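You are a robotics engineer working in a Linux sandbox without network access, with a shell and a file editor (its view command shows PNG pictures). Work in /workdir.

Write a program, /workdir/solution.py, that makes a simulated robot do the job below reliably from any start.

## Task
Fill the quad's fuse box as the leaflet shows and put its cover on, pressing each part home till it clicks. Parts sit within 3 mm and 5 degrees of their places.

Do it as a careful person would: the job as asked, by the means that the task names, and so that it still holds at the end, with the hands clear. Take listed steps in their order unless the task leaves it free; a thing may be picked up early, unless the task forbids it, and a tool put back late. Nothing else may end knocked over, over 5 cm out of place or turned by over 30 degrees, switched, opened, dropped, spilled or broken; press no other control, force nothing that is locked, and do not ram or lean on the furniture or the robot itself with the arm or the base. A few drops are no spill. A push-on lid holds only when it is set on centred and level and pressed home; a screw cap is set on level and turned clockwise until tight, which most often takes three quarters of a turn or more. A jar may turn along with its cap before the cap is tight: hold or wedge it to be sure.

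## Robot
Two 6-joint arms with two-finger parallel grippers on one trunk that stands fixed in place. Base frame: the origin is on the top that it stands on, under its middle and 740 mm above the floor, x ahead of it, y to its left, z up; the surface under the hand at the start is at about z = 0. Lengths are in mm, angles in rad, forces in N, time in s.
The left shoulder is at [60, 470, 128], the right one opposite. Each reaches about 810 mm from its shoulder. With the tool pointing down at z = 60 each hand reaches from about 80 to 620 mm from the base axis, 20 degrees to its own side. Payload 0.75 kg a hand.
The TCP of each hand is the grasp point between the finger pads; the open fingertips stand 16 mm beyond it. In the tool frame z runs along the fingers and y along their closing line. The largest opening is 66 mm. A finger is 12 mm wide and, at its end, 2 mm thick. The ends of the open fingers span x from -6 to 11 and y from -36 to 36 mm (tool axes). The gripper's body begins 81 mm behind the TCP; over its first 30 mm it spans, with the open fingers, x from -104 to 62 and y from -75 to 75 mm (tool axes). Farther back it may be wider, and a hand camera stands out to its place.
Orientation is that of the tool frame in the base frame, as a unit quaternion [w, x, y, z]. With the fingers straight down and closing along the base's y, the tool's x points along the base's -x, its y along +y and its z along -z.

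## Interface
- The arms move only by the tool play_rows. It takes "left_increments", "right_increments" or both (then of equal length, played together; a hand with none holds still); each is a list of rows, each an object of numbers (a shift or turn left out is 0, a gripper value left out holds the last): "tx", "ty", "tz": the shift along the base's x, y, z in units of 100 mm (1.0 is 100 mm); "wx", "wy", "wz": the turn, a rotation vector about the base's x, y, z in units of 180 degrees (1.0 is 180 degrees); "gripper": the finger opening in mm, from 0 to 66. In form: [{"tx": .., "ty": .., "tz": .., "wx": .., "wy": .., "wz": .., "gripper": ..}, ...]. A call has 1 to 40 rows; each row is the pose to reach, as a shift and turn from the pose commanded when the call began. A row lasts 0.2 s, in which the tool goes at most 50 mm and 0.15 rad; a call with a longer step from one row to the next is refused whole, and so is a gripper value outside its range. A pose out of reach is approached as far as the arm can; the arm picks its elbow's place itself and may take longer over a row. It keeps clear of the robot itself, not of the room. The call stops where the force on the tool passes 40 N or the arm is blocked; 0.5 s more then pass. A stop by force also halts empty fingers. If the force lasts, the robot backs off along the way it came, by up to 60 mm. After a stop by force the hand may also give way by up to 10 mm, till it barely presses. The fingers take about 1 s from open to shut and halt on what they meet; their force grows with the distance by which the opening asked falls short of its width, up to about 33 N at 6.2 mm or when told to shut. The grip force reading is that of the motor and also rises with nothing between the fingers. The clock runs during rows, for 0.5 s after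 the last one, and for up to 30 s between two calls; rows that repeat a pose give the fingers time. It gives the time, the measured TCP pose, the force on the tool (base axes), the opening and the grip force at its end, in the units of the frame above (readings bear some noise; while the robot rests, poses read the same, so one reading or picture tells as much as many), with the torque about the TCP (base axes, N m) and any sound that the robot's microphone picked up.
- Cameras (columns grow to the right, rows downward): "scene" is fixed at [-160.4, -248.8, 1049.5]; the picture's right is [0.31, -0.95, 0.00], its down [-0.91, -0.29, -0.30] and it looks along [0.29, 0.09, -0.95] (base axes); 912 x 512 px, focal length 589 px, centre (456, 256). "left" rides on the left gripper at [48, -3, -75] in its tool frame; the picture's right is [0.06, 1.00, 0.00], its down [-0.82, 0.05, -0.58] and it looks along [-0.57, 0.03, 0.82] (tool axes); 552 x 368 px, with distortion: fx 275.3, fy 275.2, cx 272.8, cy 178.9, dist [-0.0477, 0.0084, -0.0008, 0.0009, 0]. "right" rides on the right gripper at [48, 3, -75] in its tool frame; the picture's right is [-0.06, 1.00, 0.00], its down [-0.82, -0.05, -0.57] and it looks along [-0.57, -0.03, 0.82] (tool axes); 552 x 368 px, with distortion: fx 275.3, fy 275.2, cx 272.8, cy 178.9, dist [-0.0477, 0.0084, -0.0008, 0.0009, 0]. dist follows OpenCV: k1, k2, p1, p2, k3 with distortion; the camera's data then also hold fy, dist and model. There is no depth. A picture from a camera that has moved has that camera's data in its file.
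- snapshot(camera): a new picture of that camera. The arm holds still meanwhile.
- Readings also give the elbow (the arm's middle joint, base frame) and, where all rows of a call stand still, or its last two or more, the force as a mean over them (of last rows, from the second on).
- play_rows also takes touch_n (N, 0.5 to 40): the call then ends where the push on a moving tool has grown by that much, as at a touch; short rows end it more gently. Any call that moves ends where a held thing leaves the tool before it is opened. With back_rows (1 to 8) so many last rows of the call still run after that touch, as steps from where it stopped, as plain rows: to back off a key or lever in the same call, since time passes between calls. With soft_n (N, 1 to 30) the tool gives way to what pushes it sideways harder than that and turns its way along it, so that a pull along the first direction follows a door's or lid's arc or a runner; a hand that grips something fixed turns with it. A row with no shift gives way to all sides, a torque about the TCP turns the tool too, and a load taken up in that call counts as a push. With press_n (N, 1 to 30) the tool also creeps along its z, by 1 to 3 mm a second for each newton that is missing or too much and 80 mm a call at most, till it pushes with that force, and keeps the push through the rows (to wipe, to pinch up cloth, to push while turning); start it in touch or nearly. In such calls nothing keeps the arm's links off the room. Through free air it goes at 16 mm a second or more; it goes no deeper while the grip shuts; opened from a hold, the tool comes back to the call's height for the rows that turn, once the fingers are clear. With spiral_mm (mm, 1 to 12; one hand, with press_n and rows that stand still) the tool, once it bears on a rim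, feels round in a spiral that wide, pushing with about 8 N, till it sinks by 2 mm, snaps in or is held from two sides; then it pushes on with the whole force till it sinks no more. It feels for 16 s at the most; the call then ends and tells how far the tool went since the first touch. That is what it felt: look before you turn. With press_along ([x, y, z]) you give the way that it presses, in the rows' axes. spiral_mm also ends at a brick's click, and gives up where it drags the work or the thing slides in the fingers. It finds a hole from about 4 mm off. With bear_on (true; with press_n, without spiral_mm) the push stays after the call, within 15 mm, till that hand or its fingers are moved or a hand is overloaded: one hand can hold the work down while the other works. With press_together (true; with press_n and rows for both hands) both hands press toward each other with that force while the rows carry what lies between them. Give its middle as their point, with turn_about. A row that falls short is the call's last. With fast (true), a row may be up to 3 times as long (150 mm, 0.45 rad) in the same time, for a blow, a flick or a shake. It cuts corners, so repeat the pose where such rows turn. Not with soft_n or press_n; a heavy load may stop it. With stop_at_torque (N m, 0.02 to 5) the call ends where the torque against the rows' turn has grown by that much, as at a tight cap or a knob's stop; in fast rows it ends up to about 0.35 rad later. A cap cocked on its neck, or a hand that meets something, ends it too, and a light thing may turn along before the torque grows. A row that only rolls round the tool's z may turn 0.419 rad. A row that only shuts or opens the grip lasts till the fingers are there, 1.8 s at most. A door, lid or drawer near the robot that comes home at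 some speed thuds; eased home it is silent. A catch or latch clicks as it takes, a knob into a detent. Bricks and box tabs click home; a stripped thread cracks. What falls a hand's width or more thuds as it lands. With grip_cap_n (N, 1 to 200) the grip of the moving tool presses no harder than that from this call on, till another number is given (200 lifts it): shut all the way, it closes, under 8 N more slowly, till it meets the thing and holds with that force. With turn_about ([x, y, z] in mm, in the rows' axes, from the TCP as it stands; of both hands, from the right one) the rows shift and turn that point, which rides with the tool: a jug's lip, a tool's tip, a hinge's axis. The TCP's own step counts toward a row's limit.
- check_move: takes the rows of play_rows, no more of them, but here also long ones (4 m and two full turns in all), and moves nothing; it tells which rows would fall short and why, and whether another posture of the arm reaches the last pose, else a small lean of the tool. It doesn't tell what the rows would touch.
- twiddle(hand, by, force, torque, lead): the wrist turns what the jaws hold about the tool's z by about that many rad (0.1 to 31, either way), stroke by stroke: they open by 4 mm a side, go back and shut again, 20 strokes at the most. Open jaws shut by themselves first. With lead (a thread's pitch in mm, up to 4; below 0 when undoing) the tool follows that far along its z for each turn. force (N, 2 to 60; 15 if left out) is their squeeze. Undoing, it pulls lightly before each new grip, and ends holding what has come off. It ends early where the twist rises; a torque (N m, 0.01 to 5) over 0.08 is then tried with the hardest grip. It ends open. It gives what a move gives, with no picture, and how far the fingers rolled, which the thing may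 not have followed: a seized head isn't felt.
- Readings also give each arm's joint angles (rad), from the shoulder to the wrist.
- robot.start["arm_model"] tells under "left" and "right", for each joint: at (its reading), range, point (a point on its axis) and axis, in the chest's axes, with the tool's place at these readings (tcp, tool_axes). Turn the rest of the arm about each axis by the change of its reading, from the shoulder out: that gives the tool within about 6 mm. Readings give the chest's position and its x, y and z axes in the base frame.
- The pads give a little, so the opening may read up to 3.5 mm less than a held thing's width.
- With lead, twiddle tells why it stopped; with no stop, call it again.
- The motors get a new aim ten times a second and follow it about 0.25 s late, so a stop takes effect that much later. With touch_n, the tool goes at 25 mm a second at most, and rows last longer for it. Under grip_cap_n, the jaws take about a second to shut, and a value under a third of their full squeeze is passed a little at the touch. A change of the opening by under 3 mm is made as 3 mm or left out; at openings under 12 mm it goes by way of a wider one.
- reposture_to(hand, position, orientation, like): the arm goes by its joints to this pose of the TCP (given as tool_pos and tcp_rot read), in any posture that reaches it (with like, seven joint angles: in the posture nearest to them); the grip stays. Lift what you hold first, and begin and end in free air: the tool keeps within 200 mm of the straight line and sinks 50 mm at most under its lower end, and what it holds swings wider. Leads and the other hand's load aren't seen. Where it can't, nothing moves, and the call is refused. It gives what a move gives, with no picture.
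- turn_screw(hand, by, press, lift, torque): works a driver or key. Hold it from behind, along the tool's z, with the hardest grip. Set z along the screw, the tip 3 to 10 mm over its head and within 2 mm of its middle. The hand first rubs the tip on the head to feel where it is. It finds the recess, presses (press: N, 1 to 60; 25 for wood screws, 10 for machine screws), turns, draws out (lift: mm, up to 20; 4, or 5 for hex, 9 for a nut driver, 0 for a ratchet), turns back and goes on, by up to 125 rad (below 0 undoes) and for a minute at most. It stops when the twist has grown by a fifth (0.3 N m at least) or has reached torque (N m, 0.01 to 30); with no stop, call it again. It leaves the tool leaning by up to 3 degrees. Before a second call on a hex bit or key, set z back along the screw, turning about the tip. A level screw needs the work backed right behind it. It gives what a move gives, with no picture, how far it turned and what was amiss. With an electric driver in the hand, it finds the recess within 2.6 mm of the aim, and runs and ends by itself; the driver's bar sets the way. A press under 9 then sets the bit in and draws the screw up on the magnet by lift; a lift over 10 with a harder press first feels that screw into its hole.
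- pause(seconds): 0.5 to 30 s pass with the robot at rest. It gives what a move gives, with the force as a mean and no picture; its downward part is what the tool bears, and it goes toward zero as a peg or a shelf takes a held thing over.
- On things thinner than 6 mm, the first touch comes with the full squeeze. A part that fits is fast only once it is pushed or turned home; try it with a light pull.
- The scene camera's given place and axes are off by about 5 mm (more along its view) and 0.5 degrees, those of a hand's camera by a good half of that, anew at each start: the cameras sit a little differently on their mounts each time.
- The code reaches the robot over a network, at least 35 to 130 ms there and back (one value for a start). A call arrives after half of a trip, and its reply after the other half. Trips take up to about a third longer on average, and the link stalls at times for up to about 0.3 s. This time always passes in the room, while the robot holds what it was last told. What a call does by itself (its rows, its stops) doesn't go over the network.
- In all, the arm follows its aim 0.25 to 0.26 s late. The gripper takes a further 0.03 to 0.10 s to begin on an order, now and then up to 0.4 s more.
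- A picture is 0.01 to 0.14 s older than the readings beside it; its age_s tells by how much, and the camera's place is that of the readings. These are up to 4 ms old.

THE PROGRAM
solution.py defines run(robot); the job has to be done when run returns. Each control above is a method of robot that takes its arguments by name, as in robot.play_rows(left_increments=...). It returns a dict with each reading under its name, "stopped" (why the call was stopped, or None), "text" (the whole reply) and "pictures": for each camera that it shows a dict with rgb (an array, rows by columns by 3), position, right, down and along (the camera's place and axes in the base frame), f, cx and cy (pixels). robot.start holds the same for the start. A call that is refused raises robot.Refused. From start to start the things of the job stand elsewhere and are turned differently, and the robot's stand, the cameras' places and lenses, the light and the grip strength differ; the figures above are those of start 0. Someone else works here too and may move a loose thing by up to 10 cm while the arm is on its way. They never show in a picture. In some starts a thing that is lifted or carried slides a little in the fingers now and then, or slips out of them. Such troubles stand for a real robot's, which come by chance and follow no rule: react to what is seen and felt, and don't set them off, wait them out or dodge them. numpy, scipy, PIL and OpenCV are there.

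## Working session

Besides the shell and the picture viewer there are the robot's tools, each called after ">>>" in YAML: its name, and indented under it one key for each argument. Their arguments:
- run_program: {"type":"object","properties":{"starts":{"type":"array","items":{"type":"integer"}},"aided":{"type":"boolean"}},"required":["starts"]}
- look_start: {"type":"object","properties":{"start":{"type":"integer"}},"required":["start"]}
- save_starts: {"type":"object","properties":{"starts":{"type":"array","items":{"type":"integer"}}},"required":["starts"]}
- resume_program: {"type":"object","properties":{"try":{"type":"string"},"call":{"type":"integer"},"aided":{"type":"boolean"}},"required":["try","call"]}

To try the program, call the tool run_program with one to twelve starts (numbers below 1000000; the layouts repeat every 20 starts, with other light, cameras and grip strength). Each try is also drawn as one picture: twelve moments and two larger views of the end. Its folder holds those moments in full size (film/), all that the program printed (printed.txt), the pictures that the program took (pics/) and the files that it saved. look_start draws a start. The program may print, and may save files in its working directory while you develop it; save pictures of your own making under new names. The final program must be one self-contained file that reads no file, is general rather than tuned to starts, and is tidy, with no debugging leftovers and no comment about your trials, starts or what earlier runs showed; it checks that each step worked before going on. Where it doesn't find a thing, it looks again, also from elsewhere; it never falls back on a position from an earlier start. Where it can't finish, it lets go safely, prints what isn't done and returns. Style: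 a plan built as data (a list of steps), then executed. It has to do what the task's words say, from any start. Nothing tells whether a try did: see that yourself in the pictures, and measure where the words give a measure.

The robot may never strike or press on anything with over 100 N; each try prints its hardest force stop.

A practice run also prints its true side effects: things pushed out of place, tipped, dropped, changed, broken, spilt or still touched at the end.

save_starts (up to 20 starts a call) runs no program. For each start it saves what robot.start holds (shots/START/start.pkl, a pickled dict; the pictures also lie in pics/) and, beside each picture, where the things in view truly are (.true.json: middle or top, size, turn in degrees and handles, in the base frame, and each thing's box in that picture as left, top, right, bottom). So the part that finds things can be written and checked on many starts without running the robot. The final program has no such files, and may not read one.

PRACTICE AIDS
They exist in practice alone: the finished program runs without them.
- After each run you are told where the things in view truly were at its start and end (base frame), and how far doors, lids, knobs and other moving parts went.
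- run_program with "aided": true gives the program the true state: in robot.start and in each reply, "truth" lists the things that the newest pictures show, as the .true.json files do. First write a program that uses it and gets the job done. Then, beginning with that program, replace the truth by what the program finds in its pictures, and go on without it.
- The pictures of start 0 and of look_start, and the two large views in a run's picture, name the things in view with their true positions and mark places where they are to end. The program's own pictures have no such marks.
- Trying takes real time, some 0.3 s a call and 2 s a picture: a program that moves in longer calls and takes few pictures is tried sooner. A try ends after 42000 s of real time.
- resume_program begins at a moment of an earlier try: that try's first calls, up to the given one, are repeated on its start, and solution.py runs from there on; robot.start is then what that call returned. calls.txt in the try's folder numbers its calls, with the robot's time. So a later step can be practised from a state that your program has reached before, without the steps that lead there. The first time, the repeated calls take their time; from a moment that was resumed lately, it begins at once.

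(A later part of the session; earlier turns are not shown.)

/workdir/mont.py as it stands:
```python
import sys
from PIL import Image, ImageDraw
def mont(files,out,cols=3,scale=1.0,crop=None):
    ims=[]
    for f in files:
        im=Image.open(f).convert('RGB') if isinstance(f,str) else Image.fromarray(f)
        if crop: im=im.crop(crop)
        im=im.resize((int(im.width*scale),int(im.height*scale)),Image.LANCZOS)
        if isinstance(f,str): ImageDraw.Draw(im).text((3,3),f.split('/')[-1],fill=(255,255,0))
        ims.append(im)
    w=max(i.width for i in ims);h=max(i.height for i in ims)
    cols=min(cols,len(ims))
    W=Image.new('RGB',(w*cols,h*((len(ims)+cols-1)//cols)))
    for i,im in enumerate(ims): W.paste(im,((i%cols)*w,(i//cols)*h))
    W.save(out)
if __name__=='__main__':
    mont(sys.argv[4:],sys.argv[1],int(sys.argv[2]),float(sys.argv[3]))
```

>>> run_program:
  starts: [1080,1081,1082,1083,1085,1086,1087,1088,1089,1091,1093,1094]
  aided: true

```text
start 1080: the program ran to its end; ended at 1095 s after 692 calls; force stops 0; side effects: none; picture: runs/034_start1080/film.png
truly, at the start (base frame, mm): yellow maxi fuse middle [128.0, 100.0, 23.0], turned -90.0 degrees; green maxi fuse middle [128.0, 220.0, 23.0], turned -90.0 degrees; orange maxi fuse middle [128.0, 60.0, 23.0], turned -90.0 degrees; red maxi fuse middle [128.0, 140.0, 23.0], turned -90.0 degrees; blue maxi fuse middle [128.0, 260.0, 23.0], turned -90.0 degrees; cube relay middle [103.0, -281.0, 26.0], turned -90.0 degrees; cube relay middle [103.0, -339.0, 26.0], turned -90.0 degrees; clear fuse cover middle [194.0, -312.0, 23.0], turned -105.0 degrees; fuse box leaflet middle [396.0, -359.0, 133.0], turned -79.0 degrees; white maxi fuse middle [128.0,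 180.0, 23.0], turned -90.0 degrees; flashlight middle [438.0, 485.0, 22.0], turned -35.0 degrees
truly, at the end (base frame, mm): yellow maxi fuse middle [127.0, -47.0, 38.0], turned -90.0 degrees; green maxi fuse middle [127.0, -101.0, 38.0], turned -90.0 degrees; orange maxi fuse middle [127.0, -83.0, 38.0], turned -90.0 degrees; red maxi fuse middle [127.0, -29.0, 38.0], turned -90.0 degrees; blue maxi fuse middle [127.0, -65.0, 38.0], turned -90.0 degrees; cube relay middle [128.0, -163.0, 41.0], turned -90.0 degrees; cube relay middle [128.0, -129.0, 40.0], turned -90.0 degrees; clear fuse cover middle [128.0, -100.0, 40.0], turned -90.0 degrees; fuse box leaflet middle [397.0, -360.0, 133.0], turned -79.0 degrees; flashlight middle [438.0, 485.0, 22.0], turned -35.0 degrees; white maxi fuse middle [128.0, 180.0, 23.0], turned -90.0 degrees
drop 5 [([118.0, -235.0, 14.0], 90, 64.0), ([103.0, -339.0, 26.0], 0, -90.0)]
The fuse box is filled and covered.
MB 230 cpu 346

start 1081: the program ran to its end; ended at 1043 s after 642 calls; force stops 0; side effects: none; picture: runs/034_start1081/film.png
truly, at the start (base frame, mm): yellow maxi fuse middle [128.0, 100.0, 23.0], turned -90.0 degrees; green maxi fuse middle [128.0, 220.0, 23.0], turned -90.0 degrees; orange maxi fuse middle [128.0, 60.0, 23.0], turned -90.0 degrees; red maxi fuse middle [128.0, 140.0, 23.0], turned -90.0 degrees; blue maxi fuse middle [128.0, 260.0, 23.0], turned -90.0 degrees; cube relay middle [103.0, -281.0, 26.0], turned -90.0 degrees; cube relay middle [103.0, -339.0, 26.0], turned -90.0 degrees; clear fuse cover middle [215.0, -375.0, 23.0], turned -84.0 degrees; fuse box leaflet middle [383.0, -355.0, 133.0], turned -84.0 degrees; white maxi fuse middle [128.0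, 180.0, 23.0], turned -90.0 degrees; flashlight middle [438.0, 485.0, 22.0], turned -35.0 degrees
truly, at the end (base frame, mm): yellow maxi fuse middle [128.0, -47.0, 38.0], turned -90.0 degrees; green maxi fuse middle [128.0, -101.0, 38.0], turned -90.0 degrees; orange maxi fuse middle [127.0, -83.0, 38.0], turned -90.0 degrees; red maxi fuse middle [128.0, -29.0, 38.0], turned -90.0 degrees; blue maxi fuse middle [128.0, -65.0, 37.0], turned -90.0 degrees; cube relay middle [128.0, -129.0, 41.0], turned -90.0 degrees; cube relay middle [128.0, -163.0, 41.0], turned -90.0 degrees; clear fuse cover middle [128.0, -100.0, 40.0], turned -90.0 degrees; fuse box leaflet middle [420.0, -363.0, 133.0], turned -93.0 degrees; flashlight middle [438.0, 485.0, 22.0], turned -35.0 degrees; white maxi fuse middle [128.0, 180.0, 23.0], turned -90.0 degrees
drop 7 [([128.0, -129.0, 41.0], 1, -90.0), ([162.0, -326.0, 14.0], 90, 34.0)]
451 FAULT the hand bumped into something
The fuse box is filled and covered.
MB 238 cpu 329

start 1082: the program ran to its end; ended at 956 s after 578 calls; force stops 0; side effects: none; picture: runs/034_start1082/film.png
truly, at the start (base frame, mm): yellow maxi fuse middle [128.0, 100.0, 23.0], turned -90.0 degrees; green maxi fuse middle [128.0, 220.0, 23.0], turned -90.0 degrees; orange maxi fuse middle [128.0, 60.0, 23.0], turned -90.0 degrees; red maxi fuse middle [128.0, 140.0, 23.0], turned -90.0 degrees; blue maxi fuse middle [128.0, 260.0, 23.0], turned -90.0 degrees; cube relay middle [103.0, -281.0, 26.0], turned -90.0 degrees; cube relay middle [103.0, -339.0, 26.0], turned -90.0 degrees; clear fuse cover middle [212.0, -307.0, 23.0], turned -95.0 degrees; fuse box leaflet middle [412.0, -336.0, 133.0], turned -76.0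 degrees; white maxi fuse middle [128.0, 180.0, 23.0], turned -90.0 degrees; flashlight middle [438.0, 485.0, 22.0], turned -35.0 degrees
truly, at the end (base frame, mm): yellow maxi fuse middle [128.0, -47.0, 38.0], turned -90.0 degrees; green maxi fuse middle [128.0, -101.0, 38.0], turned -90.0 degrees; orange maxi fuse middle [128.0, -83.0, 37.0], turned -90.0 degrees; red maxi fuse middle [128.0, -29.0, 38.0], turned -90.0 degrees; blue maxi fuse middle [128.0, -65.0, 38.0], turned -90.0 degrees; cube relay middle [125.0, -155.0, 51.0], turned -92.0 degrees; cube relay middle [105.0, -336.0, 37.0], turned -99.0 degrees; clear fuse cover middle [212.0, -307.0, 23.0], turned -95.0 degrees; fuse box leaflet middle [412.0, -336.0, 133.0], turned -76.0 degrees; flashlight middle [438.0, 485.0, 22.0], turned -35.0 degrees; white maxi fuse middle [128.0, 180.0, 23.0], turned -90.0 degrees
drop 7 [([125.0, -155.0, 51.0], 0, -92.0), ([103.0, -339.0, 26.0], 0, -90.0)]
342 FAULT the fuse box isn't where it was seen
386 FAULT the fuse box isn't where it was seen
392 FAULT the fuse box isn't where it was seen
464 FAULT it doesn't find its way in
470 FAULT the fuse box isn't where it was seen
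476 FAULT the fuse box isn't where it was seen
552 FAULT the fuse box isn't where it was seen
563 FAULT the fuse box isn't where it was seen
574 FAULT the fuse box isn't where it was seen
Stopped: the fuse box isn't where it was seen. Not done: fit the winch relay, fit the lamps relay, find the cover, fit the cover
MB 231 cpu 320

start 1083: the program ran to its end; ended at 1945 s after 858 calls; force stops 3, the hardest at 55 N; side effects: none; picture: runs/034_start1083/film.png
truly, at the start (base frame, mm): yellow maxi fuse middle [128.0, 100.0, 23.0], turned -90.0 degrees; green maxi fuse middle [128.0, 220.0, 23.0], turned -90.0 degrees; orange maxi fuse middle [128.0, 60.0, 23.0], turned -90.0 degrees; red maxi fuse middle [128.0, 140.0, 23.0], turned -90.0 degrees; blue maxi fuse middle [128.0, 260.0, 23.0], turned -90.0 degrees; cube relay middle [103.0, -281.0, 26.0], turned -90.0 degrees; cube relay middle [103.0, -339.0, 26.0], turned -90.0 degrees; clear fuse cover middle [197.0, -316.0, 23.0], turned -91.0 degrees; fuse box leaflet middle [404.0, -342.0, 133.0], turned -82.0 degrees; white maxi fuse middle [128.0, 180.0, 23.0], turned -90.0 degrees; flashlight middle [438.0, 485.0, 22.0], turned -35.0 degrees
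truly, at the end (base frame, mm): yellow maxi fuse middle [128.0, -47.0, 38.0], turned -90.0 degrees; green maxi fuse middle [128.0, -101.0, 37.0], turned -90.0 degrees; orange maxi fuse middle [128.0, -83.0, 38.0], turned -90.0 degrees; red maxi fuse middle [128.0, -29.0, 38.0], turned -90.0 degrees; blue maxi fuse middle [128.0, -65.0, 38.0], turned -90.0 degrees; cube relay middle [128.0, -129.0, 40.0], turned -90.0 degrees; cube relay middle [149.0, -304.0, 14.0], turned -149.0 degrees; clear fuse cover middle [215.0, -315.0, 23.0], turned -92.0 degrees; fuse box leaflet middle [404.0, -342.0, 133.0], turned -82.0 degrees; flashlight middle [438.0, 485.0, 22.0], turned -35.0 degrees; white maxi fuse middle [128.0, 180.0, 23.0], turned -90.0 degrees
drop 6 [([128.0, -129.0, 40.0], 0, -90.0), ([149.0, -304.0, 14.0], 90, -149.0)]
414 FAULT stopped in row 3 (right hand): the force on the tool passed its limit at 55 N (the readings are from
435 FAULT stopped in row 3 (right hand): the force on the tool passed its limit at 54 N (the readings are from
537 FAULT a relay was dropped and is nowhere to be seen
556 FAULT the hand bumped into something
575 FAULT the hand bumped into something
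646 FAULT the dropped relay isn't where it was seen
711 FAULT stopped in row 4 (right hand): the force on the tool passed its limit at 46 N (the readings are from
825 FAULT a relay was dropped and is nowhere to be seen
854 FAULT the hand bumped into something
Stopped: the hand bumped into something. Not done: fit the lamps relay, find the cover, fit the cover
MB 231 cpu 1182

start 1085: the program ran to its end; ended at 1508 s after 741 calls; force stops 2, the hardest at 48 N; side effects: none; picture: runs/034_start1085/film.png
truly, at the start (base frame, mm): yellow maxi fuse middle [228.0, 100.0, 23.0], turned -90.0 degrees; green maxi fuse middle [228.0, 220.0, 23.0], turned -90.0 degrees; orange maxi fuse middle [228.0, 60.0, 23.0], turned -90.0 degrees; red maxi fuse middle [228.0, 140.0, 23.0], turned -90.0 degrees; blue maxi fuse middle [228.0, 260.0, 23.0], turned -90.0 degrees; cube relay middle [203.0, -281.0, 26.0], turned -90.0 degrees; cube relay middle [203.0, -339.0, 26.0], turned -90.0 degrees; clear fuse cover middle [274.0, -357.0, 23.0], turned -98.0 degrees; white maxi fuse middle [228.0, 180.0, 23.0], turned -90.0 degrees; fuse box leaflet middle [502.0, -354.0, 133.0], turned -79.0 degrees
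truly, at the end (base frame, mm): yellow maxi fuse middle [227.0, -47.0, 38.0], turned -90.0 degrees; green maxi fuse middle [228.0, -101.0, 38.0], turned -90.0 degrees; orange maxi fuse middle [228.0, -83.0, 38.0], turned -90.0 degrees; red maxi fuse middle [228.0, -29.0, 37.0], turned -90.0 degrees; blue maxi fuse middle [228.0, -65.0, 38.0], turned -90.0 degrees; cube relay middle [228.0, -129.0, 41.0], turned -90.0 degrees; cube relay middle [253.0, -264.0, 14.0], turned 107.0 degrees; clear fuse cover middle [283.0, -358.0, 23.0], turned -104.0 degrees; fuse box leaflet middle [502.0, -354.0, 133.0], turned -79.0 degrees; white maxi fuse middle [228.0, 180.0, 23.0], turned -90.0 degrees
drop 4 [([228.0, -129.0, 41.0], 0, -90.0), ([253.0, -264.0, 14.0], 90, 107.0)]
407 FAULT stopped in row 4 (right hand): the force on the tool passed its limit at 48 N (the readings are from
429 FAULT stopped in row 4 (right hand): the force on the tool passed its limit at 47 N (the readings are from
483 FAULT the dropped relay isn't where it was seen
518 FAULT the hand bumped into something
623 FAULT a relay was dropped and is nowhere to be seen
651 FAULT the hand bumped into something
673 FAULT the hand bumped into something
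707 FAULT the dropped relay isn't where it was seen
737 FAULT the dropped relay isn't where it was seen
Stopped: the dropped relay isn't where it was seen. Not done: fit the lamps relay, find the cover, fit the cover
MB 231 cpu 852

start 1086: the program ran to its end; ended at 1399 s after 655 calls; force stops 1, the hardest at 48 N; side effects: none; picture: runs/034_start1086/film.png
truly, at the start (base frame, mm): yellow maxi fuse middle [128.0, 100.0, 23.0], turned -90.0 degrees; green maxi fuse middle [128.0, 220.0, 23.0], turned -90.0 degrees; orange maxi fuse middle [128.0, 60.0, 23.0], turned -90.0 degrees; red maxi fuse middle [128.0, 140.0, 23.0], turned -90.0 degrees; blue maxi fuse middle [128.0, 260.0, 23.0], turned -90.0 degrees; cube relay middle [103.0, -281.0, 26.0], turned -90.0 degrees; cube relay middle [103.0, -339.0, 26.0], turned -90.0 degrees; clear fuse cover middle [198.0, -269.0, 23.0], turned -105.0 degrees; fuse box leaflet middle [377.0, -332.0, 133.0], turned -87.0 degrees; white maxi fuse middle [128.0, 180.0, 23.0], turned -90.0 degrees; flashlight middle [438.0, 485.0, 22.0], turned -35.0 degrees
truly, at the end (base frame, mm): yellow maxi fuse middle [128.0, -47.0, 38.0], turned -90.0 degrees; green maxi fuse middle [128.0, -101.0, 38.0], turned -90.0 degrees; orange maxi fuse middle [128.0, -83.0, 38.0], turned -90.0 degrees; red maxi fuse middle [128.0, -29.0, 38.0], turned -90.0 degrees; blue maxi fuse middle [128.0, -65.0, 38.0], turned -90.0 degrees; cube relay middle [165.0, -204.0, 17.0], turned -108.0 degrees; cube relay middle [128.0, -129.0, 41.0], turned -90.0 degrees; clear fuse cover middle [202.0, -272.0, 23.0], turned -107.0 degrees; fuse box leaflet middle [377.0, -332.0, 133.0], turned -87.0 degrees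; flashlight middle [438.0, 485.0, 22.0], turned -35.0 degrees; white maxi fuse middle [128.0, 180.0, 23.0], turned -90.0 degrees
284 FAULT the hand bumped into something
drop 5 [([165.0, -204.0, 17.0], 90, -108.0), ([103.0, -339.0, 26.0], 0, -90.0)]
418 FAULT the dropped relay isn't where it was seen
435 FAULT the dropped relay isn't where it was seen
481 FAULT stopped in row 2 (right hand): the force on the tool passed its limit at 48 N (the readings are from
544 FAULT a relay was dropped and is nowhere to be seen
556 FAULT the dropped relay isn't where it was seen
570 FAULT the dropped relay isn't where it was seen
619 FAULT a relay was dropped and is nowhere to be seen
637 FAULT the hand bumped into something
651 FAULT the dropped relay isn't where it was seen
Stopped: the dropped relay isn't where it was seen. Not done: fit the lamps relay, find the cover, fit the cover
MB 231 cpu 697

start 1087: the program ran to its end; ended at 1229 s after 740 calls; force stops 0; side effects: none; picture: runs/034_start1087/film.png
truly, at the start (base frame, mm): yellow maxi fuse middle [128.0, 100.0, 23.0], turned -90.0 degrees; green maxi fuse middle [128.0, 220.0, 23.0], turned -90.0 degrees; orange maxi fuse middle [128.0, 60.0, 23.0], turned -90.0 degrees; red maxi fuse middle [128.0, 140.0, 23.0], turned -90.0 degrees; blue maxi fuse middle [128.0, 260.0, 23.0], turned -90.0 degrees; cube relay middle [103.0, -281.0, 26.0], turned -90.0 degrees; cube relay middle [103.0, -339.0, 26.0], turned -90.0 degrees; clear fuse cover middle [212.0, -279.0, 23.0], turned -100.0 degrees; fuse box leaflet middle [373.0, -312.0, 133.0], turned -91.0 degrees; white maxi fuse middle [128.0, 180.0, 23.0], turned -90.0 degrees
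truly, at the end (base frame, mm): yellow maxi fuse middle [129.0, -47.0, 38.0], turned -90.0 degrees; green maxi fuse middle [129.0, -101.0, 38.0], turned -90.0 degrees; orange maxi fuse middle [129.0, -83.0, 37.0], turned -90.0 degrees; red maxi fuse middle [129.0, -29.0, 38.0], turned -90.0 degrees; blue maxi fuse middle [129.0, -65.0, 38.0], turned -90.0 degrees; cube relay middle [128.0, -129.0, 40.0], turned -90.0 degrees; cube relay middle [128.0, -163.0, 41.0], turned -90.0 degrees; clear fuse cover middle [128.0, -100.0, 40.0], turned -90.0 degrees; fuse box leaflet middle [373.0, -312.0, 133.0], turned -91.0 degrees; flashlight middle [438.0, 485.0, 22.0], turned -35.0 degrees; white maxi fuse middle [128.0, 180.0, 23.0], turned -90.0 degrees
230 HEARD pop
230 FAULT it sat crooked
drop 7 [([128.0, -129.0, 40.0], 1, -90.0), ([38.0, -200.0, 18.0], 180, 136.0)]
The fuse box is filled and covered.
MB 238 cpu 382

start 1088: the program ran to its end; ended at 874 s after 556 calls; force stops 0; side effects: none; picture: runs/034_start1088/film.png
truly, at the start (base frame, mm): yellow maxi fuse middle [128.0, 100.0, 23.0], turned -90.0 degrees; green maxi fuse middle [128.0, 220.0, 23.0], turned -90.0 degrees; orange maxi fuse middle [128.0, 60.0, 23.0], turned -90.0 degrees; red maxi fuse middle [128.0, 140.0, 23.0], turned -90.0 degrees; blue maxi fuse middle [128.0, 260.0, 23.0], turned -90.0 degrees; cube relay middle [103.0, -281.0, 26.0], turned -90.0 degrees; cube relay middle [103.0, -339.0, 26.0], turned -90.0 degrees; clear fuse cover middle [248.0, -317.0, 23.0], turned -104.0 degrees; fuse box leaflet middle [420.0, -343.0, 133.0], turned -91.0 degrees; white maxi fuse middle [128.0, 180.0, 23.0], turned -90.0 degrees; flashlight middle [438.0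, 485.0, 22.0], turned -35.0 degrees
truly, at the end (base frame, mm): yellow maxi fuse middle [127.0, -47.0, 38.0], turned -90.0 degrees; green maxi fuse middle [127.0, -101.0, 38.0], turned -90.0 degrees; orange maxi fuse middle [127.0, -83.0, 38.0], turned -90.0 degrees; red maxi fuse middle [127.0, -29.0, 38.0], turned -90.0 degrees; blue maxi fuse middle [127.0, -65.0, 38.0], turned -90.0 degrees; cube relay middle [128.0, -163.0, 41.0], turned -90.0 degrees; cube relay middle [128.0, -129.0, 41.0], turned -90.0 degrees; clear fuse cover middle [128.0, -100.0, 40.0], turned -90.0 degrees; fuse box leaflet middle [420.0, -343.0, 133.0], turned -91.0 degrees; flashlight middle [438.0, 485.0, 22.0], turned -35.0 degrees; white maxi fuse middle [128.0, 180.0, 23.0], turned -90.0 degrees
drop 1 [([98.0, -279.0, 37.0], 0, -90.0), ([103.0, -339.0, 26.0], 0, -90.0)]
339 FAULT the relay rack isn't where it was seen
The fuse box is filled and covered.
MB 237 cpu 287

start 1089: the program ran to its end; ended at 1200 s after 728 calls; force stops 0; side effects: none; picture: runs/034_start1089/film.png
truly, at the start (base frame, mm): yellow maxi fuse middle [128.0, 100.0, 23.0], turned -90.0 degrees; green maxi fuse middle [128.0, 220.0, 23.0], turned -90.0 degrees; orange maxi fuse middle [128.0, 60.0, 23.0], turned -90.0 degrees; red maxi fuse middle [128.0, 140.0, 23.0], turned -90.0 degrees; blue maxi fuse middle [128.0, 260.0, 23.0], turned -90.0 degrees; cube relay middle [103.0, -281.0, 26.0], turned -90.0 degrees; cube relay middle [103.0, -339.0, 26.0], turned -90.0 degrees; clear fuse cover middle [238.0, -345.0, 23.0], turned -110.0 degrees; fuse box leaflet middle [440.0, -320.0, 133.0], turned -85.0 degrees; white maxi fuse middle [128.0, 180.0, 23.0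], turned -90.0 degrees; flashlight middle [438.0, 485.0, 22.0], turned -35.0 degrees
truly, at the end (base frame, mm): yellow maxi fuse middle [128.0, -47.0, 39.0], turned -90.0 degrees; green maxi fuse middle [129.0, -101.0, 38.0], turned -90.0 degrees; orange maxi fuse middle [129.0, -83.0, 38.0], turned -90.0 degrees; red maxi fuse middle [129.0, -29.0, 38.0], turned -90.0 degrees; blue maxi fuse middle [128.0, -65.0, 38.0], turned -90.0 degrees; cube relay middle [128.0, -128.0, 41.0], turned -90.0 degrees; cube relay middle [128.0, -163.0, 40.0], turned -90.0 degrees; clear fuse cover middle [128.0, -100.0, 40.0], turned -90.0 degrees; fuse box leaflet middle [440.0, -320.0, 133.0], turned -85.0 degrees; flashlight middle [438.0, 485.0, 22.0], turned -35.0 degrees; white maxi fuse middle [128.0, 180.0, 23.0], turned -90.0 degrees
353 HEARD pop
353 FAULT it sat crooked
drop 3 [([128.0, -128.0, 41.0], 3, -90.0), ([201.0, -306.0, 14.0], 90, -45.0)]
603 HEARD pop
603 FAULT it sat crooked
656 FAULT it slipped out of the fingers
675 FAULT it slipped out of the fingers
The fuse box is filled and covered.
MB 232 cpu 380

start 1091: the program ran to its end; ended at 1095 s after 686 calls; force stops 0; side effects: none; picture: runs/034_start1091/film.png
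truly, at the start (base frame, mm): yellow maxi fuse middle [278.0, 50.0, 23.0], turned -90.0 degrees; green maxi fuse middle [278.0, 170.0, 23.0], turned -90.0 degrees; orange maxi fuse middle [278.0, 10.0, 23.0], turned -90.0 degrees; red maxi fuse middle [278.0, 90.0, 23.0], turned -90.0 degrees; blue maxi fuse middle [278.0, 210.0, 23.0], turned -90.0 degrees; cube relay middle [253.0, -331.0, 26.0], turned -90.0 degrees; cube relay middle [253.0, -389.0, 26.0], turned -90.0 degrees; clear fuse cover middle [335.0, -393.0, 23.0], turned -84.0 degrees; white maxi fuse middle [278.0, 130.0, 23.0], turned -90.0 degrees; fuse box leaflet middle [559.0, -379.0, 133.0], turned -106.0 degrees
truly, at the end (base frame, mm): yellow maxi fuse middle [278.0, -97.0, 38.0], turned -90.0 degrees; green maxi fuse middle [277.0, -151.0, 38.0], turned -90.0 degrees; orange maxi fuse middle [278.0, -133.0, 38.0], turned -90.0 degrees; red maxi fuse middle [278.0, -79.0, 38.0], turned -90.0 degrees; blue maxi fuse middle [278.0, -115.0, 38.0], turned -90.0 degrees; cube relay middle [278.0, -179.0, 41.0], turned -90.0 degrees; cube relay middle [278.0, -213.0, 40.0], turned -90.0 degrees; clear fuse cover middle [278.0, -150.0, 40.0], turned -90.0 degrees; fuse box leaflet middle [559.0, -379.0, 133.0], turned -106.0 degrees; white maxi fuse middle [278.0, 130.0, 23.0], turned -90.0 degrees
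drop 4 [([278.0, -179.0, 41.0], 0, -90.0), ([185.0, -346.0, 14.0], 90, -68.0)]
The fuse box is filled and covered.
MB 231 cpu 339

start 1093: the program ran to its end; ended at 871 s after 551 calls; force stops 0; side effects: none; picture: runs/034_start1093/film.png
truly, at the start (base frame, mm): yellow maxi fuse middle [128.0, 100.0, 23.0], turned -90.0 degrees; green maxi fuse middle [128.0, 220.0, 23.0], turned -90.0 degrees; orange maxi fuse middle [128.0, 60.0, 23.0], turned -90.0 degrees; red maxi fuse middle [128.0, 140.0, 23.0], turned -90.0 degrees; blue maxi fuse middle [128.0, 260.0, 23.0], turned -90.0 degrees; cube relay middle [103.0, -281.0, 26.0], turned -90.0 degrees; cube relay middle [103.0, -339.0, 26.0], turned -90.0 degrees; clear fuse cover middle [200.0, -328.0, 23.0], turned -98.0 degrees; fuse box leaflet middle [378.0, -307.0, 133.0], turned -81.0 degrees; white maxi fuse middle [128.0, 180.0, 23.0], turned -90.0 degrees; flashlight middle [438.0, 485.0, 22.0], turned -35.0 degrees
truly, at the end (base frame, mm): yellow maxi fuse middle [128.0, -47.0, 38.0], turned -90.0 degrees; green maxi fuse middle [129.0, -101.0, 38.0], turned -90.0 degrees; orange maxi fuse middle [129.0, -83.0, 38.0], turned -90.0 degrees; red maxi fuse middle [128.0, -29.0, 38.0], turned -90.0 degrees; blue maxi fuse middle [128.0, -65.0, 38.0], turned -90.0 degrees; cube relay middle [128.0, -129.0, 40.0], turned -90.0 degrees; cube relay middle [128.0, -163.0, 40.0], turned -91.0 degrees; clear fuse cover middle [128.0, -100.0, 40.0], turned -90.0 degrees; fuse box leaflet middle [378.0, -307.0, 133.0], turned -81.0 degrees; flashlight middle [438.0, 485.0, 22.0], turned -35.0 degrees; white maxi fuse middle [128.0, 180.0, 23.0], turned -90.0 degrees
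drop 4 [([128.0, -129.0, 40.0], 0, -90.0), ([115.0, -270.0, 37.0], 0, -92.0)]
The fuse box is filled and covered.
MB 234 cpu 304

start 1094: the program ran to its end; ended at 1026 s after 635 calls; force stops 0; side effects: none; picture: runs/034_start1094/film.png
truly, at the start (base frame, mm): yellow maxi fuse middle [278.0, 50.0, 23.0], turned -90.0 degrees; green maxi fuse middle [278.0, 170.0, 23.0], turned -90.0 degrees; orange maxi fuse middle [278.0, 10.0, 23.0], turned -90.0 degrees; red maxi fuse middle [278.0, 90.0, 23.0], turned -90.0 degrees; blue maxi fuse middle [278.0, 210.0, 23.0], turned -90.0 degrees; cube relay middle [253.0, -331.0, 26.0], turned -90.0 degrees; cube relay middle [253.0, -389.0, 26.0], turned -90.0 degrees; clear fuse cover middle [323.0, -429.0, 23.0], turned -89.0 degrees; white maxi fuse middle [278.0, 130.0, 23.0], turned -90.0 degrees; fuse box leaflet middle [542.0, -398.0, 133.0], turned -88.0 degrees
truly, at the end (base frame, mm): yellow maxi fuse middle [279.0, -97.0, 38.0], turned -90.0 degrees; green maxi fuse middle [279.0, -151.0, 38.0], turned -90.0 degrees; orange maxi fuse middle [278.0, -133.0, 38.0], turned -90.0 degrees; red maxi fuse middle [279.0, -79.0, 38.0], turned -90.0 degrees; blue maxi fuse middle [279.0, -115.0, 38.0], turned -90.0 degrees; cube relay middle [278.0, -213.0, 40.0], turned -90.0 degrees; cube relay middle [278.0, -179.0, 40.0], turned -90.0 degrees; clear fuse cover middle [278.0, -150.0, 40.0], turned -90.0 degrees; fuse box leaflet middle [542.0, -398.0, 133.0], turned -88.0 degrees; white maxi fuse middle [278.0, 130.0, 23.0], turned -90.0 degrees
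drop 5 [([156.0, -245.0, 14.0], 90, -93.0), ([253.0, -389.0, 26.0], 0, -90.0)]
The fuse box is filled and covered.
MB 237 cpu 318
```

```bash
cd /workdir && for s in 1083 1085 1086; do echo == $s; grep -n 'fault\|options' runs/034_start$s/notes.txt | cut -d: -f2- | cut -c1-130 | head -9; done; echo; awk '$1>=275 && $1<=290' runs/034_start1086/notes.txt | cut -c1-140; awk '$1>=645 && $1<=700' runs/034_start1089/notes.txt | cut -c1-140 | head -20
```

```text
== 1083
403 colours options [ 6.4 6.4 6.9 6.3 4.7 5.2 5.8 6. 6.4 7.5 6.2 8.6 7.7 9. 7.3 10.3]
414 fault stopped in row 3 (right hand): the force on the tool passed its limit at 55 N (the readings are from after the stop); th
424 colours options [ 6.8 6. 6.2 6.3 4.6 5.1 6.1 6.5 6.4 7.3 6.1 8.8 8.3 9.2 7.6 10.5]
435 fault stopped in row 3 (right hand): the force on the tool passed its limit at 54 N (the readings are from after the stop); th
537 fault a relay was dropped and is nowhere to be seen
547 colours options [ 6.2 6.4 7.1 6.8 6.9 4.9 6.7 6.8 7.4 7.3 6.3 8.8 7.5 9.3 7. 11. ]
556 fault the hand bumped into something
566 colours options [ 8.4 6.4 9.9 6.1 4.8 5.4 6.3 6.8 6.5 7.1 8.3 8.6 7.7 9.6 7.3 10.2]
575 fault the hand bumped into something
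== 1085
398 colours options [4.3 5.2 4.5 5.6 3.1 4.2 3.3 5.5 3.8 4.2 4.6 4.3 6.4 6.7 6.8 7.3]
407 fault stopped in row 4 (right hand): the force on the tool passed its limit at 48 N (the readings are from after the stop); th
420 colours options [5.4 5.1 4.7 5.9 3.3 4.2 3.9 5.4 4.6 4.5 4.9 5.2 7.3 7.6 7. 9.1]
429 fault stopped in row 4 (right hand): the force on the tool passed its limit at 47 N (the readings are from after the stop); th
478 colours options [ 3.6 4.1 4.5 4.5 5.3 4. 5. 4.8 5.7 5.5 5.2 6.3 8.2 9.5 8.2 11.1]
483 fault the dropped relay isn't where it was seen
508 colours options [ 5.5 4. 6.7 3.9 3.8 4.2 4.8 5. 5. 5.3 6.7 6.3 8.1 9.7 8.4 10.6]
518 fault the hand bumped into something
623 fault a relay was dropped and is nowhere to be seen
== 1086
284 fault the hand bumped into something
413 colours options [ 4. 3.8 4.6 3.9 5.7 6. 6.5 6. 4.5 5.3 4.8 5.8 13.8 14.7 14.2 15.1]
418 fault the dropped relay isn't where it was seen
427 colours options [ 4.9 3.9 4.8 4.5 5.8 6.1 6.9 6.4 5.1 5.4 5.1 6.3 14.3 14.7 14.3 15.6]
435 fault the dropped relay isn't where it was seen
481 fault stopped in row 2 (right hand): the force on the tool passed its limit at 48 N (the readings are from after the stop) (ha
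544 fault a relay was dropped and is nowhere to be seen
551 colours options [ 4.5 4.8 5.7 5.5 9.4 6.4 8.4 7.5 6.8 5.9 5.3 6.6 14.5 15.6 14.3 17. ]
556 fault the dropped relay isn't where it was seen

275 see fuse box m 2.65 w 18 sl 8/8 [-8.9 8.5 -0.7 -0.1 4.6 -5.5]
278 see relay rack m 1.64 w 18 sl 0/0 [-18.8 13.1 -0.8 1.9 4. -6.4]
281 see relay rack m 1.69 w 4 sl 0/0 [ 1.8 -5.6 2.1 -2.3 0.3 -0.6]
283 see relay rack m 1.63 w 4 sl 0/0 [ 1.4 0.5 -4.3 -2. 3.1 -0.2]
284 fault the hand bumped into something
290 see fuse box m 2.66 w 4 sl 8/8 [-2.6 -0.8 1. -0.5 -0.6 0.1]
646 see cover m 0.99 w 18 sl 0/0 [-7.9 5.2 -1.7 1.7 -3.3 -1.4]
649 see cover m 0.96 w 4 sl 0/0 [-6.2 2.2 1.5 0.8 0.5 0.5]
651 see cover m 0.95 w 4 sl 0/0 [-1.4 0. 0. 0.1 -0. 0. ]
656 fault it slipped out of the fingers
662 see fuse box m 2.26 w 4 sl 0/0 [ 0.5 -1.6 2.2 -0.3 -0.4 -0.1]
665 see cover m 0.93 w 4 sl 0/0 [ 9.2 -4.5 -0.5 -0.3 0.2 -5.2]
668 see cover m 0.96 w 4 sl 0/0 [-4.2 -2.4 0.6 0.4 -0.2 0.4]
670 see cover m 0.94 w 4 sl 0/0 [-2. 0.4 1.3 -0.3 -0.3 0. ]
675 fault it slipped out of the fingers
681 see fuse box m 2.25 w 4 sl 0/0 [-0.1 0.3 0.1 0.1 0.2 0. ]
684 see cover m 0.96 w 4 sl 0/0 [12.1 -4.4 0.8 -0.6 -0.6 -7.7]
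687 see cover m 0.97 w 4 sl 0/0 [-5.1 0.3 0. 0.2 0.5 0.5]
689 see cover m 0.96 w 4 sl 0/0 [-1.9 0.3 -0.3 -0.1 -0.1 0. ]
695 feel cover s 0.94 [-0. -2.1 0.9 0.2 -0. 0.3] 49.1
695 lifted [ 125.9 -267.3] h 53.1 [ -1.6 -3.1 -35. ] [ 1. 1. -3.] ([247.0, -355.0, 86.0], 0, -125.0)
699 feel cover s 0.96 S [-0.1 -2.1 0.9 0.3 -0. 0.4] 49.1
699 see fuse box m 1.75 w 2.5 sl 0/0 [ 0.2 0.2 -2. 0.9 -0.3 -0.4]
699 hover [-0.3 0.8] h 70.3 [-0.8 0.5 0.4] [ 1. 3. -1.] ([129.0, -100.0, 110.0], 1, -90.0)
```

```bash
cd /workdir && cat calls.py; python calls.py 034_start1089 651 657 | cut -c1-260; python calls.py 034_start1089 671 676 | cut -c1-260;  python calls.py 033_start1074 427 433 | cut -c1-260; python calls.py 034_start1086 282 285 | cut -c1-260
```

```text
import pickle,sys,numpy as np
run=sys.argv[1]; a,b=int(sys.argv[2]),int(sys.argv[3])
start,log=pickle.load(open(f'runs/{run}/log.pkl','rb'))
for i in range(a-1,min(b,len(log))):
    n,k,r=log[i]
    if n=='play_rows':
        s=[x for x in k if 'incre' in x][0].split('_')[0]; print(i+1,s,len(k[s+'_increments']),np.round(r[s+'_tool_pos']),np.round(r[s+'_tcp_rot'],2),np.round(r[s+'_force']),r[s+'_opening'],r.get('heard') or '',(r['stopped'] or '')[:150])
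    elif n=='check_move': print(i+1,'check',list(k)[0][:5],r['text'][:130])
    else: print(i+1,n,k)
651 snapshot {'camera': 'right'}
652 right 3 [ 248. -332.   39.] [ 0.03 -0.55  0.83 -0.01] [ 1. -1.  1.] 65.9  
653 right 1 [ 248. -332.   39.] [ 0.03 -0.55  0.83 -0.01] [0. 1. 8.] 49.1  
654 right 2 [ 247. -333.   46.] [ 0.03 -0.55  0.83 -0.01] [ 0.  1. -4.] 49.1  
655 right 3 [ 247. -333.   57.] [ 0.04 -0.55  0.83 -0.01] [ 0.  1. -4.] 49.1  
656 right 6 [ 244. -333.  100.] [ 0.03 -0.55  0.83 -0.01] [ 0. -1. -3.] 8.2  stopped in row 6 (right hand): the held thing left the tool; the commanded pose is now the measured one
657 right 4 [ 244. -334.  111.] [ 0.03 -0.55  0.83 -0.01] [-0. -0. -3.] 0.0  
671 right 3 [ 248. -340.   40.] [ 0.07 -0.52  0.85  0.01] [ 1. -0.  3.] 65.5  
672 right 1 [ 248. -340.   40.] [ 0.07 -0.52  0.85  0.01] [1. 1. 5.] 49.1  
673 right 2 [ 247. -340.   47.] [ 0.07 -0.52  0.86  0.01] [ 0. -1. -4.] 49.1  
674 right 3 [ 247. -340.   57.] [ 0.07 -0.52  0.85  0.01] [ 0.  0. -4.] 49.1  
675 right 6 [ 244. -340.  103.] [ 0.07 -0.51  0.86  0.01] [ 0. -0. -3.] 29.6  stopped in row 6 (right hand): the held thing left the tool; the commanded pose is now the measured one
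676 right 4 [ 244. -341.  114.] [ 0.07 -0.51  0.86  0.02] [ 0. -0. -3.] 0.0  
427 right 3 [ 322. -426.   39.] [ 0.01  0.73 -0.68  0.01] [1. 0. 2.] 66.0  
428 right 2 [ 323. -426.   38.] [ 0.01  0.73 -0.68  0.01] [-3. -1.  0.] 66.0  
429 right 1 [ 324. -425.   38.] [ 0.01  0.73 -0.68  0.01] [-3. -0.  2.] 49.2  
430 right 2 [ 322. -425.   43.] [ 0.01  0.73 -0.68  0.01] [-1.  0. -4.] 49.2  
431 right 3 [ 325. -425.   56.] [ 0.01  0.73 -0.68  0.01] [ 1. -0. -4.] 49.2  
432 right 6 [ 325. -422.  100.] [ 0.01  0.73 -0.69  0.01] [-0.  0. -3.] 25.2  stopped in row 6 (right hand): the held thing left the tool; the commanded pose is now the measured one
433 right 4 [ 325. -422.  109.] [ 0.01  0.73 -0.69  0.01] [-1. -0. -2.] 0.0  
282 right 4 [  97. -288.   52.] [ 0.07 -0.66  0.74  0.11] [-0. -2.  3.] 42.2  
283 snapshot {'camera': 'right'}
284 right 3 [ 100. -284.   39.] [ 0.04 -0.65  0.75  0.12] [ -7. -22.  28.] 41.0  
285 right 4 [ 101. -282.   47.] [ 0.04 -0.65  0.75  0.12] [ 1.  1. -4.] 42.2  
```

```bash
cd /workdir && python mont.py v/a.png 3 0.55 runs/034_start1089/d651_see.jpg runs/034_start1089/d670_see.jpg runs/034_start1086/d283_see.jpg runs/034_start1083/d403_strays.jpg runs/034_start1085/d398_strays.jpg runs/034_start1086/d413_strays.jpg
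```

```text
(no output)
```

View /workdir/v/a.png

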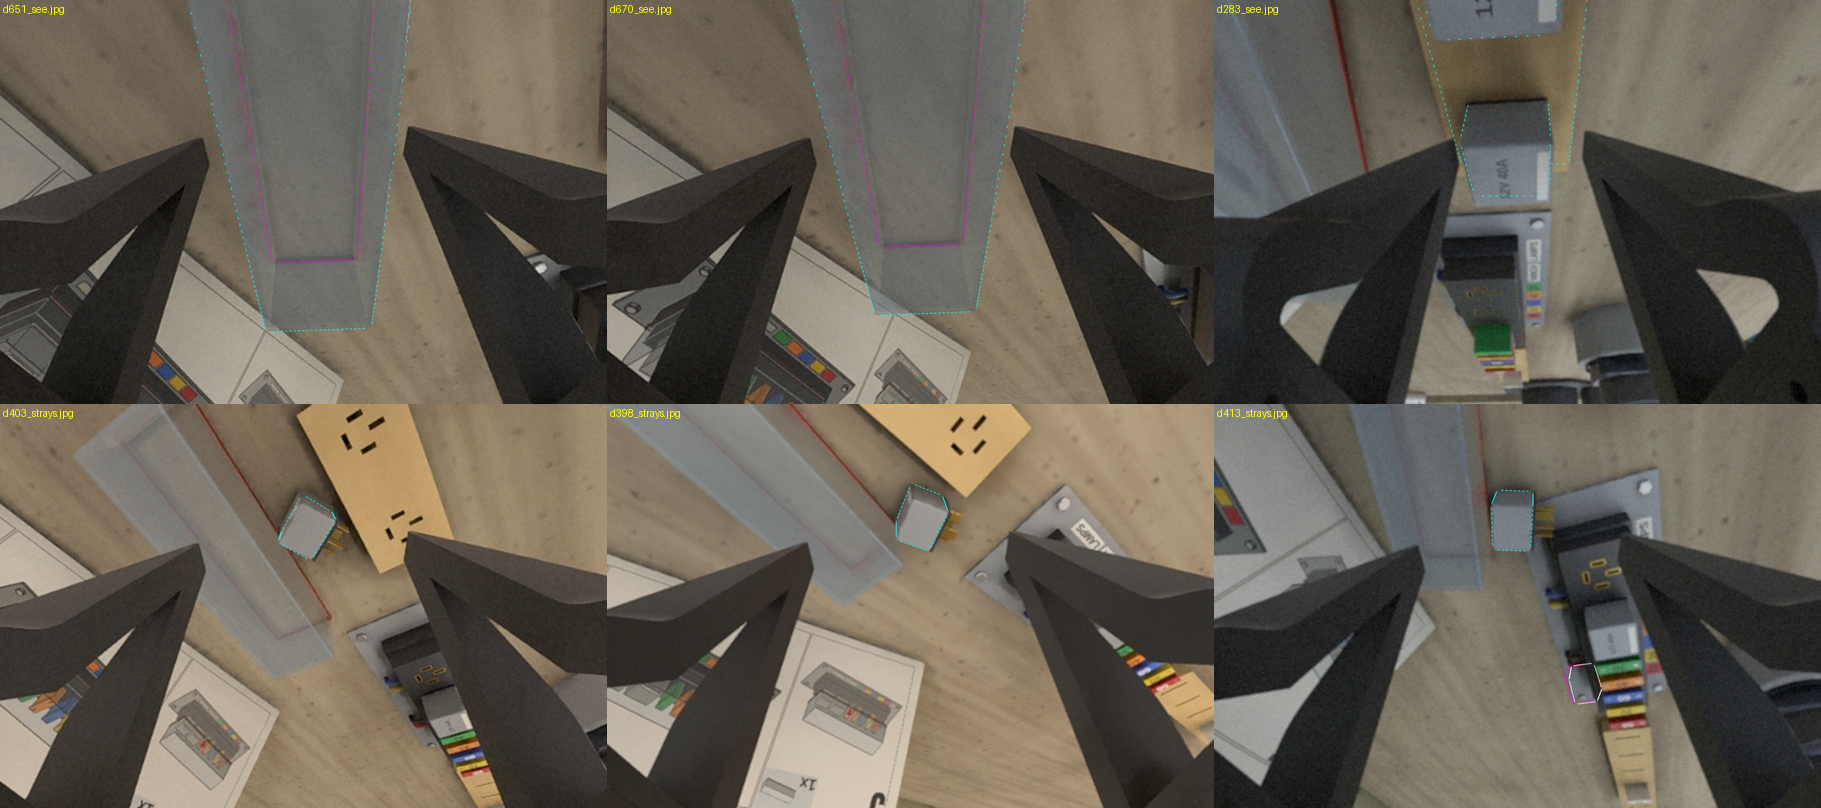

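```bash
cd /workdir && awk '$1>=400 && $1<=440' runs/034_start1086/notes.txt | cut -c1-150 | grep -v options; awk '$1>=470 && $1<=484' runs/034_start1085/notes.txt | cut -c1-150| grep -v options; python mont.py v/a.png 3 0.5 runs/034_start1086/d418_see.jpg runs/034_start1086/d435_see.jpg runs/034_start1085/d483_see.jpg runs/034_start1082/d342_see.jpg $(ls runs/034_start1083/d4[01]*_see.jpg | tail -1) $(ls runs/034_start1085/d40*_see.jpg | tail -1)
```

```text
401 strays [ 101. -341. 294.] [('S', 154, -41, -6, 111, 10)] [([165.0, -204.0, 17.0], 90, -108.0), ([128.0, -129.0, 41.0], 0, -90.0)]
405 strays [ 126. -194. 294.] [('S', 146, -44, 23, 84, 7)] [([165.0, -204.0, 17.0], 90, -108.0), ([128.0, -129.0, 41.0], 0, -90.0)]
409 strays [ 113. -269. 293.] [('S', 151, -43, -12, 119, 6), ('H', 154, -210, -16, 156, 10)] [([165.0, -204.0, 17.0], 90, -108.0), ([128.0, -129.0, 41
413 strays [ 131. -271. 195.] [('S', 157, -210, 4, 65, 3), ('S', 168, -20, -18, 89, 9), ('S', 163, -29, -11, 69, 14)] [([165.0, -204.0, 17.0], 90, -10
418 see dropped relay m -0.23 w 4 sl 0/0 [10.1 -4.3 0.8 0.9 1.6 0.8]
418 see dropped relay m -1.00 w 18 sl 0/0 [-25.1 -26.1 5.9 0.5 1.3 -1. ]
418 fault the dropped relay isn't where it was seen
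422 colours spot -38 [242. -99.] 129 0.08 664
423 colours spot 52 [242. 55.] -174 0.021 827
427 strays [ 132. -271. 195.] [('S', 157, -209, 5, 65, 4), ('S', 163, -22, -18, 62, 17)] [([165.0, -204.0, 17.0], 90, -108.0), ([128.0, -129.0, 41.0],
432 see dropped relay m 0.02 w 4 sl 0/0 [ 9.8 -5.4 -0. -0.9 3.3 0.2]
435 see dropped relay m -0.18 w 4 sl 0/0 [-0.2 -0.5 1.2 0.4 0. -0.3]
435 see dropped relay m -0.12 w 18 sl 0/0 [-0.5 -0.2 1.2 1. 0.8 -0.3]
435 fault the dropped relay isn't where it was seen
439 colours spot -38 [242. -99.] 129 0.081 664
440 colours spot 52 [242. 55.] -174 0.021 827
470 strays [ 206. -259. 294.] [('S', 260, -294, 5, 17, 3), ('S', 266, -65, -22, 141, 4), ('P', 52, -84, 26, -81, 7)] [([228.0, -129.0, 41.0], 0, -90.0
474 strays [ 212. -333. 195.] [('S', 257, -285, -5, 16, 5)] [([228.0, -129.0, 41.0], 0, -90.0), ([253.0, -264.0, 14.0], 90, 107.0)]
478 strays [ 234. -121. 196.] [('S', 269, -37, -10, 87, 1)] [([228.0, -129.0, 41.0], 0, -90.0), ([253.0, -264.0, 14.0], 90, 107.0)]
483 see dropped relay m -1.00 w 4 sl 0/0 [-20. -0.4 1.4 0. -0.6 -1. ]
483 see dropped relay m -1.00 w 18 sl 0/0 [-27.9 2.2 9.1 0.5 -6. 1.9]
483 fault the dropped relay isn't where it was seen
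```

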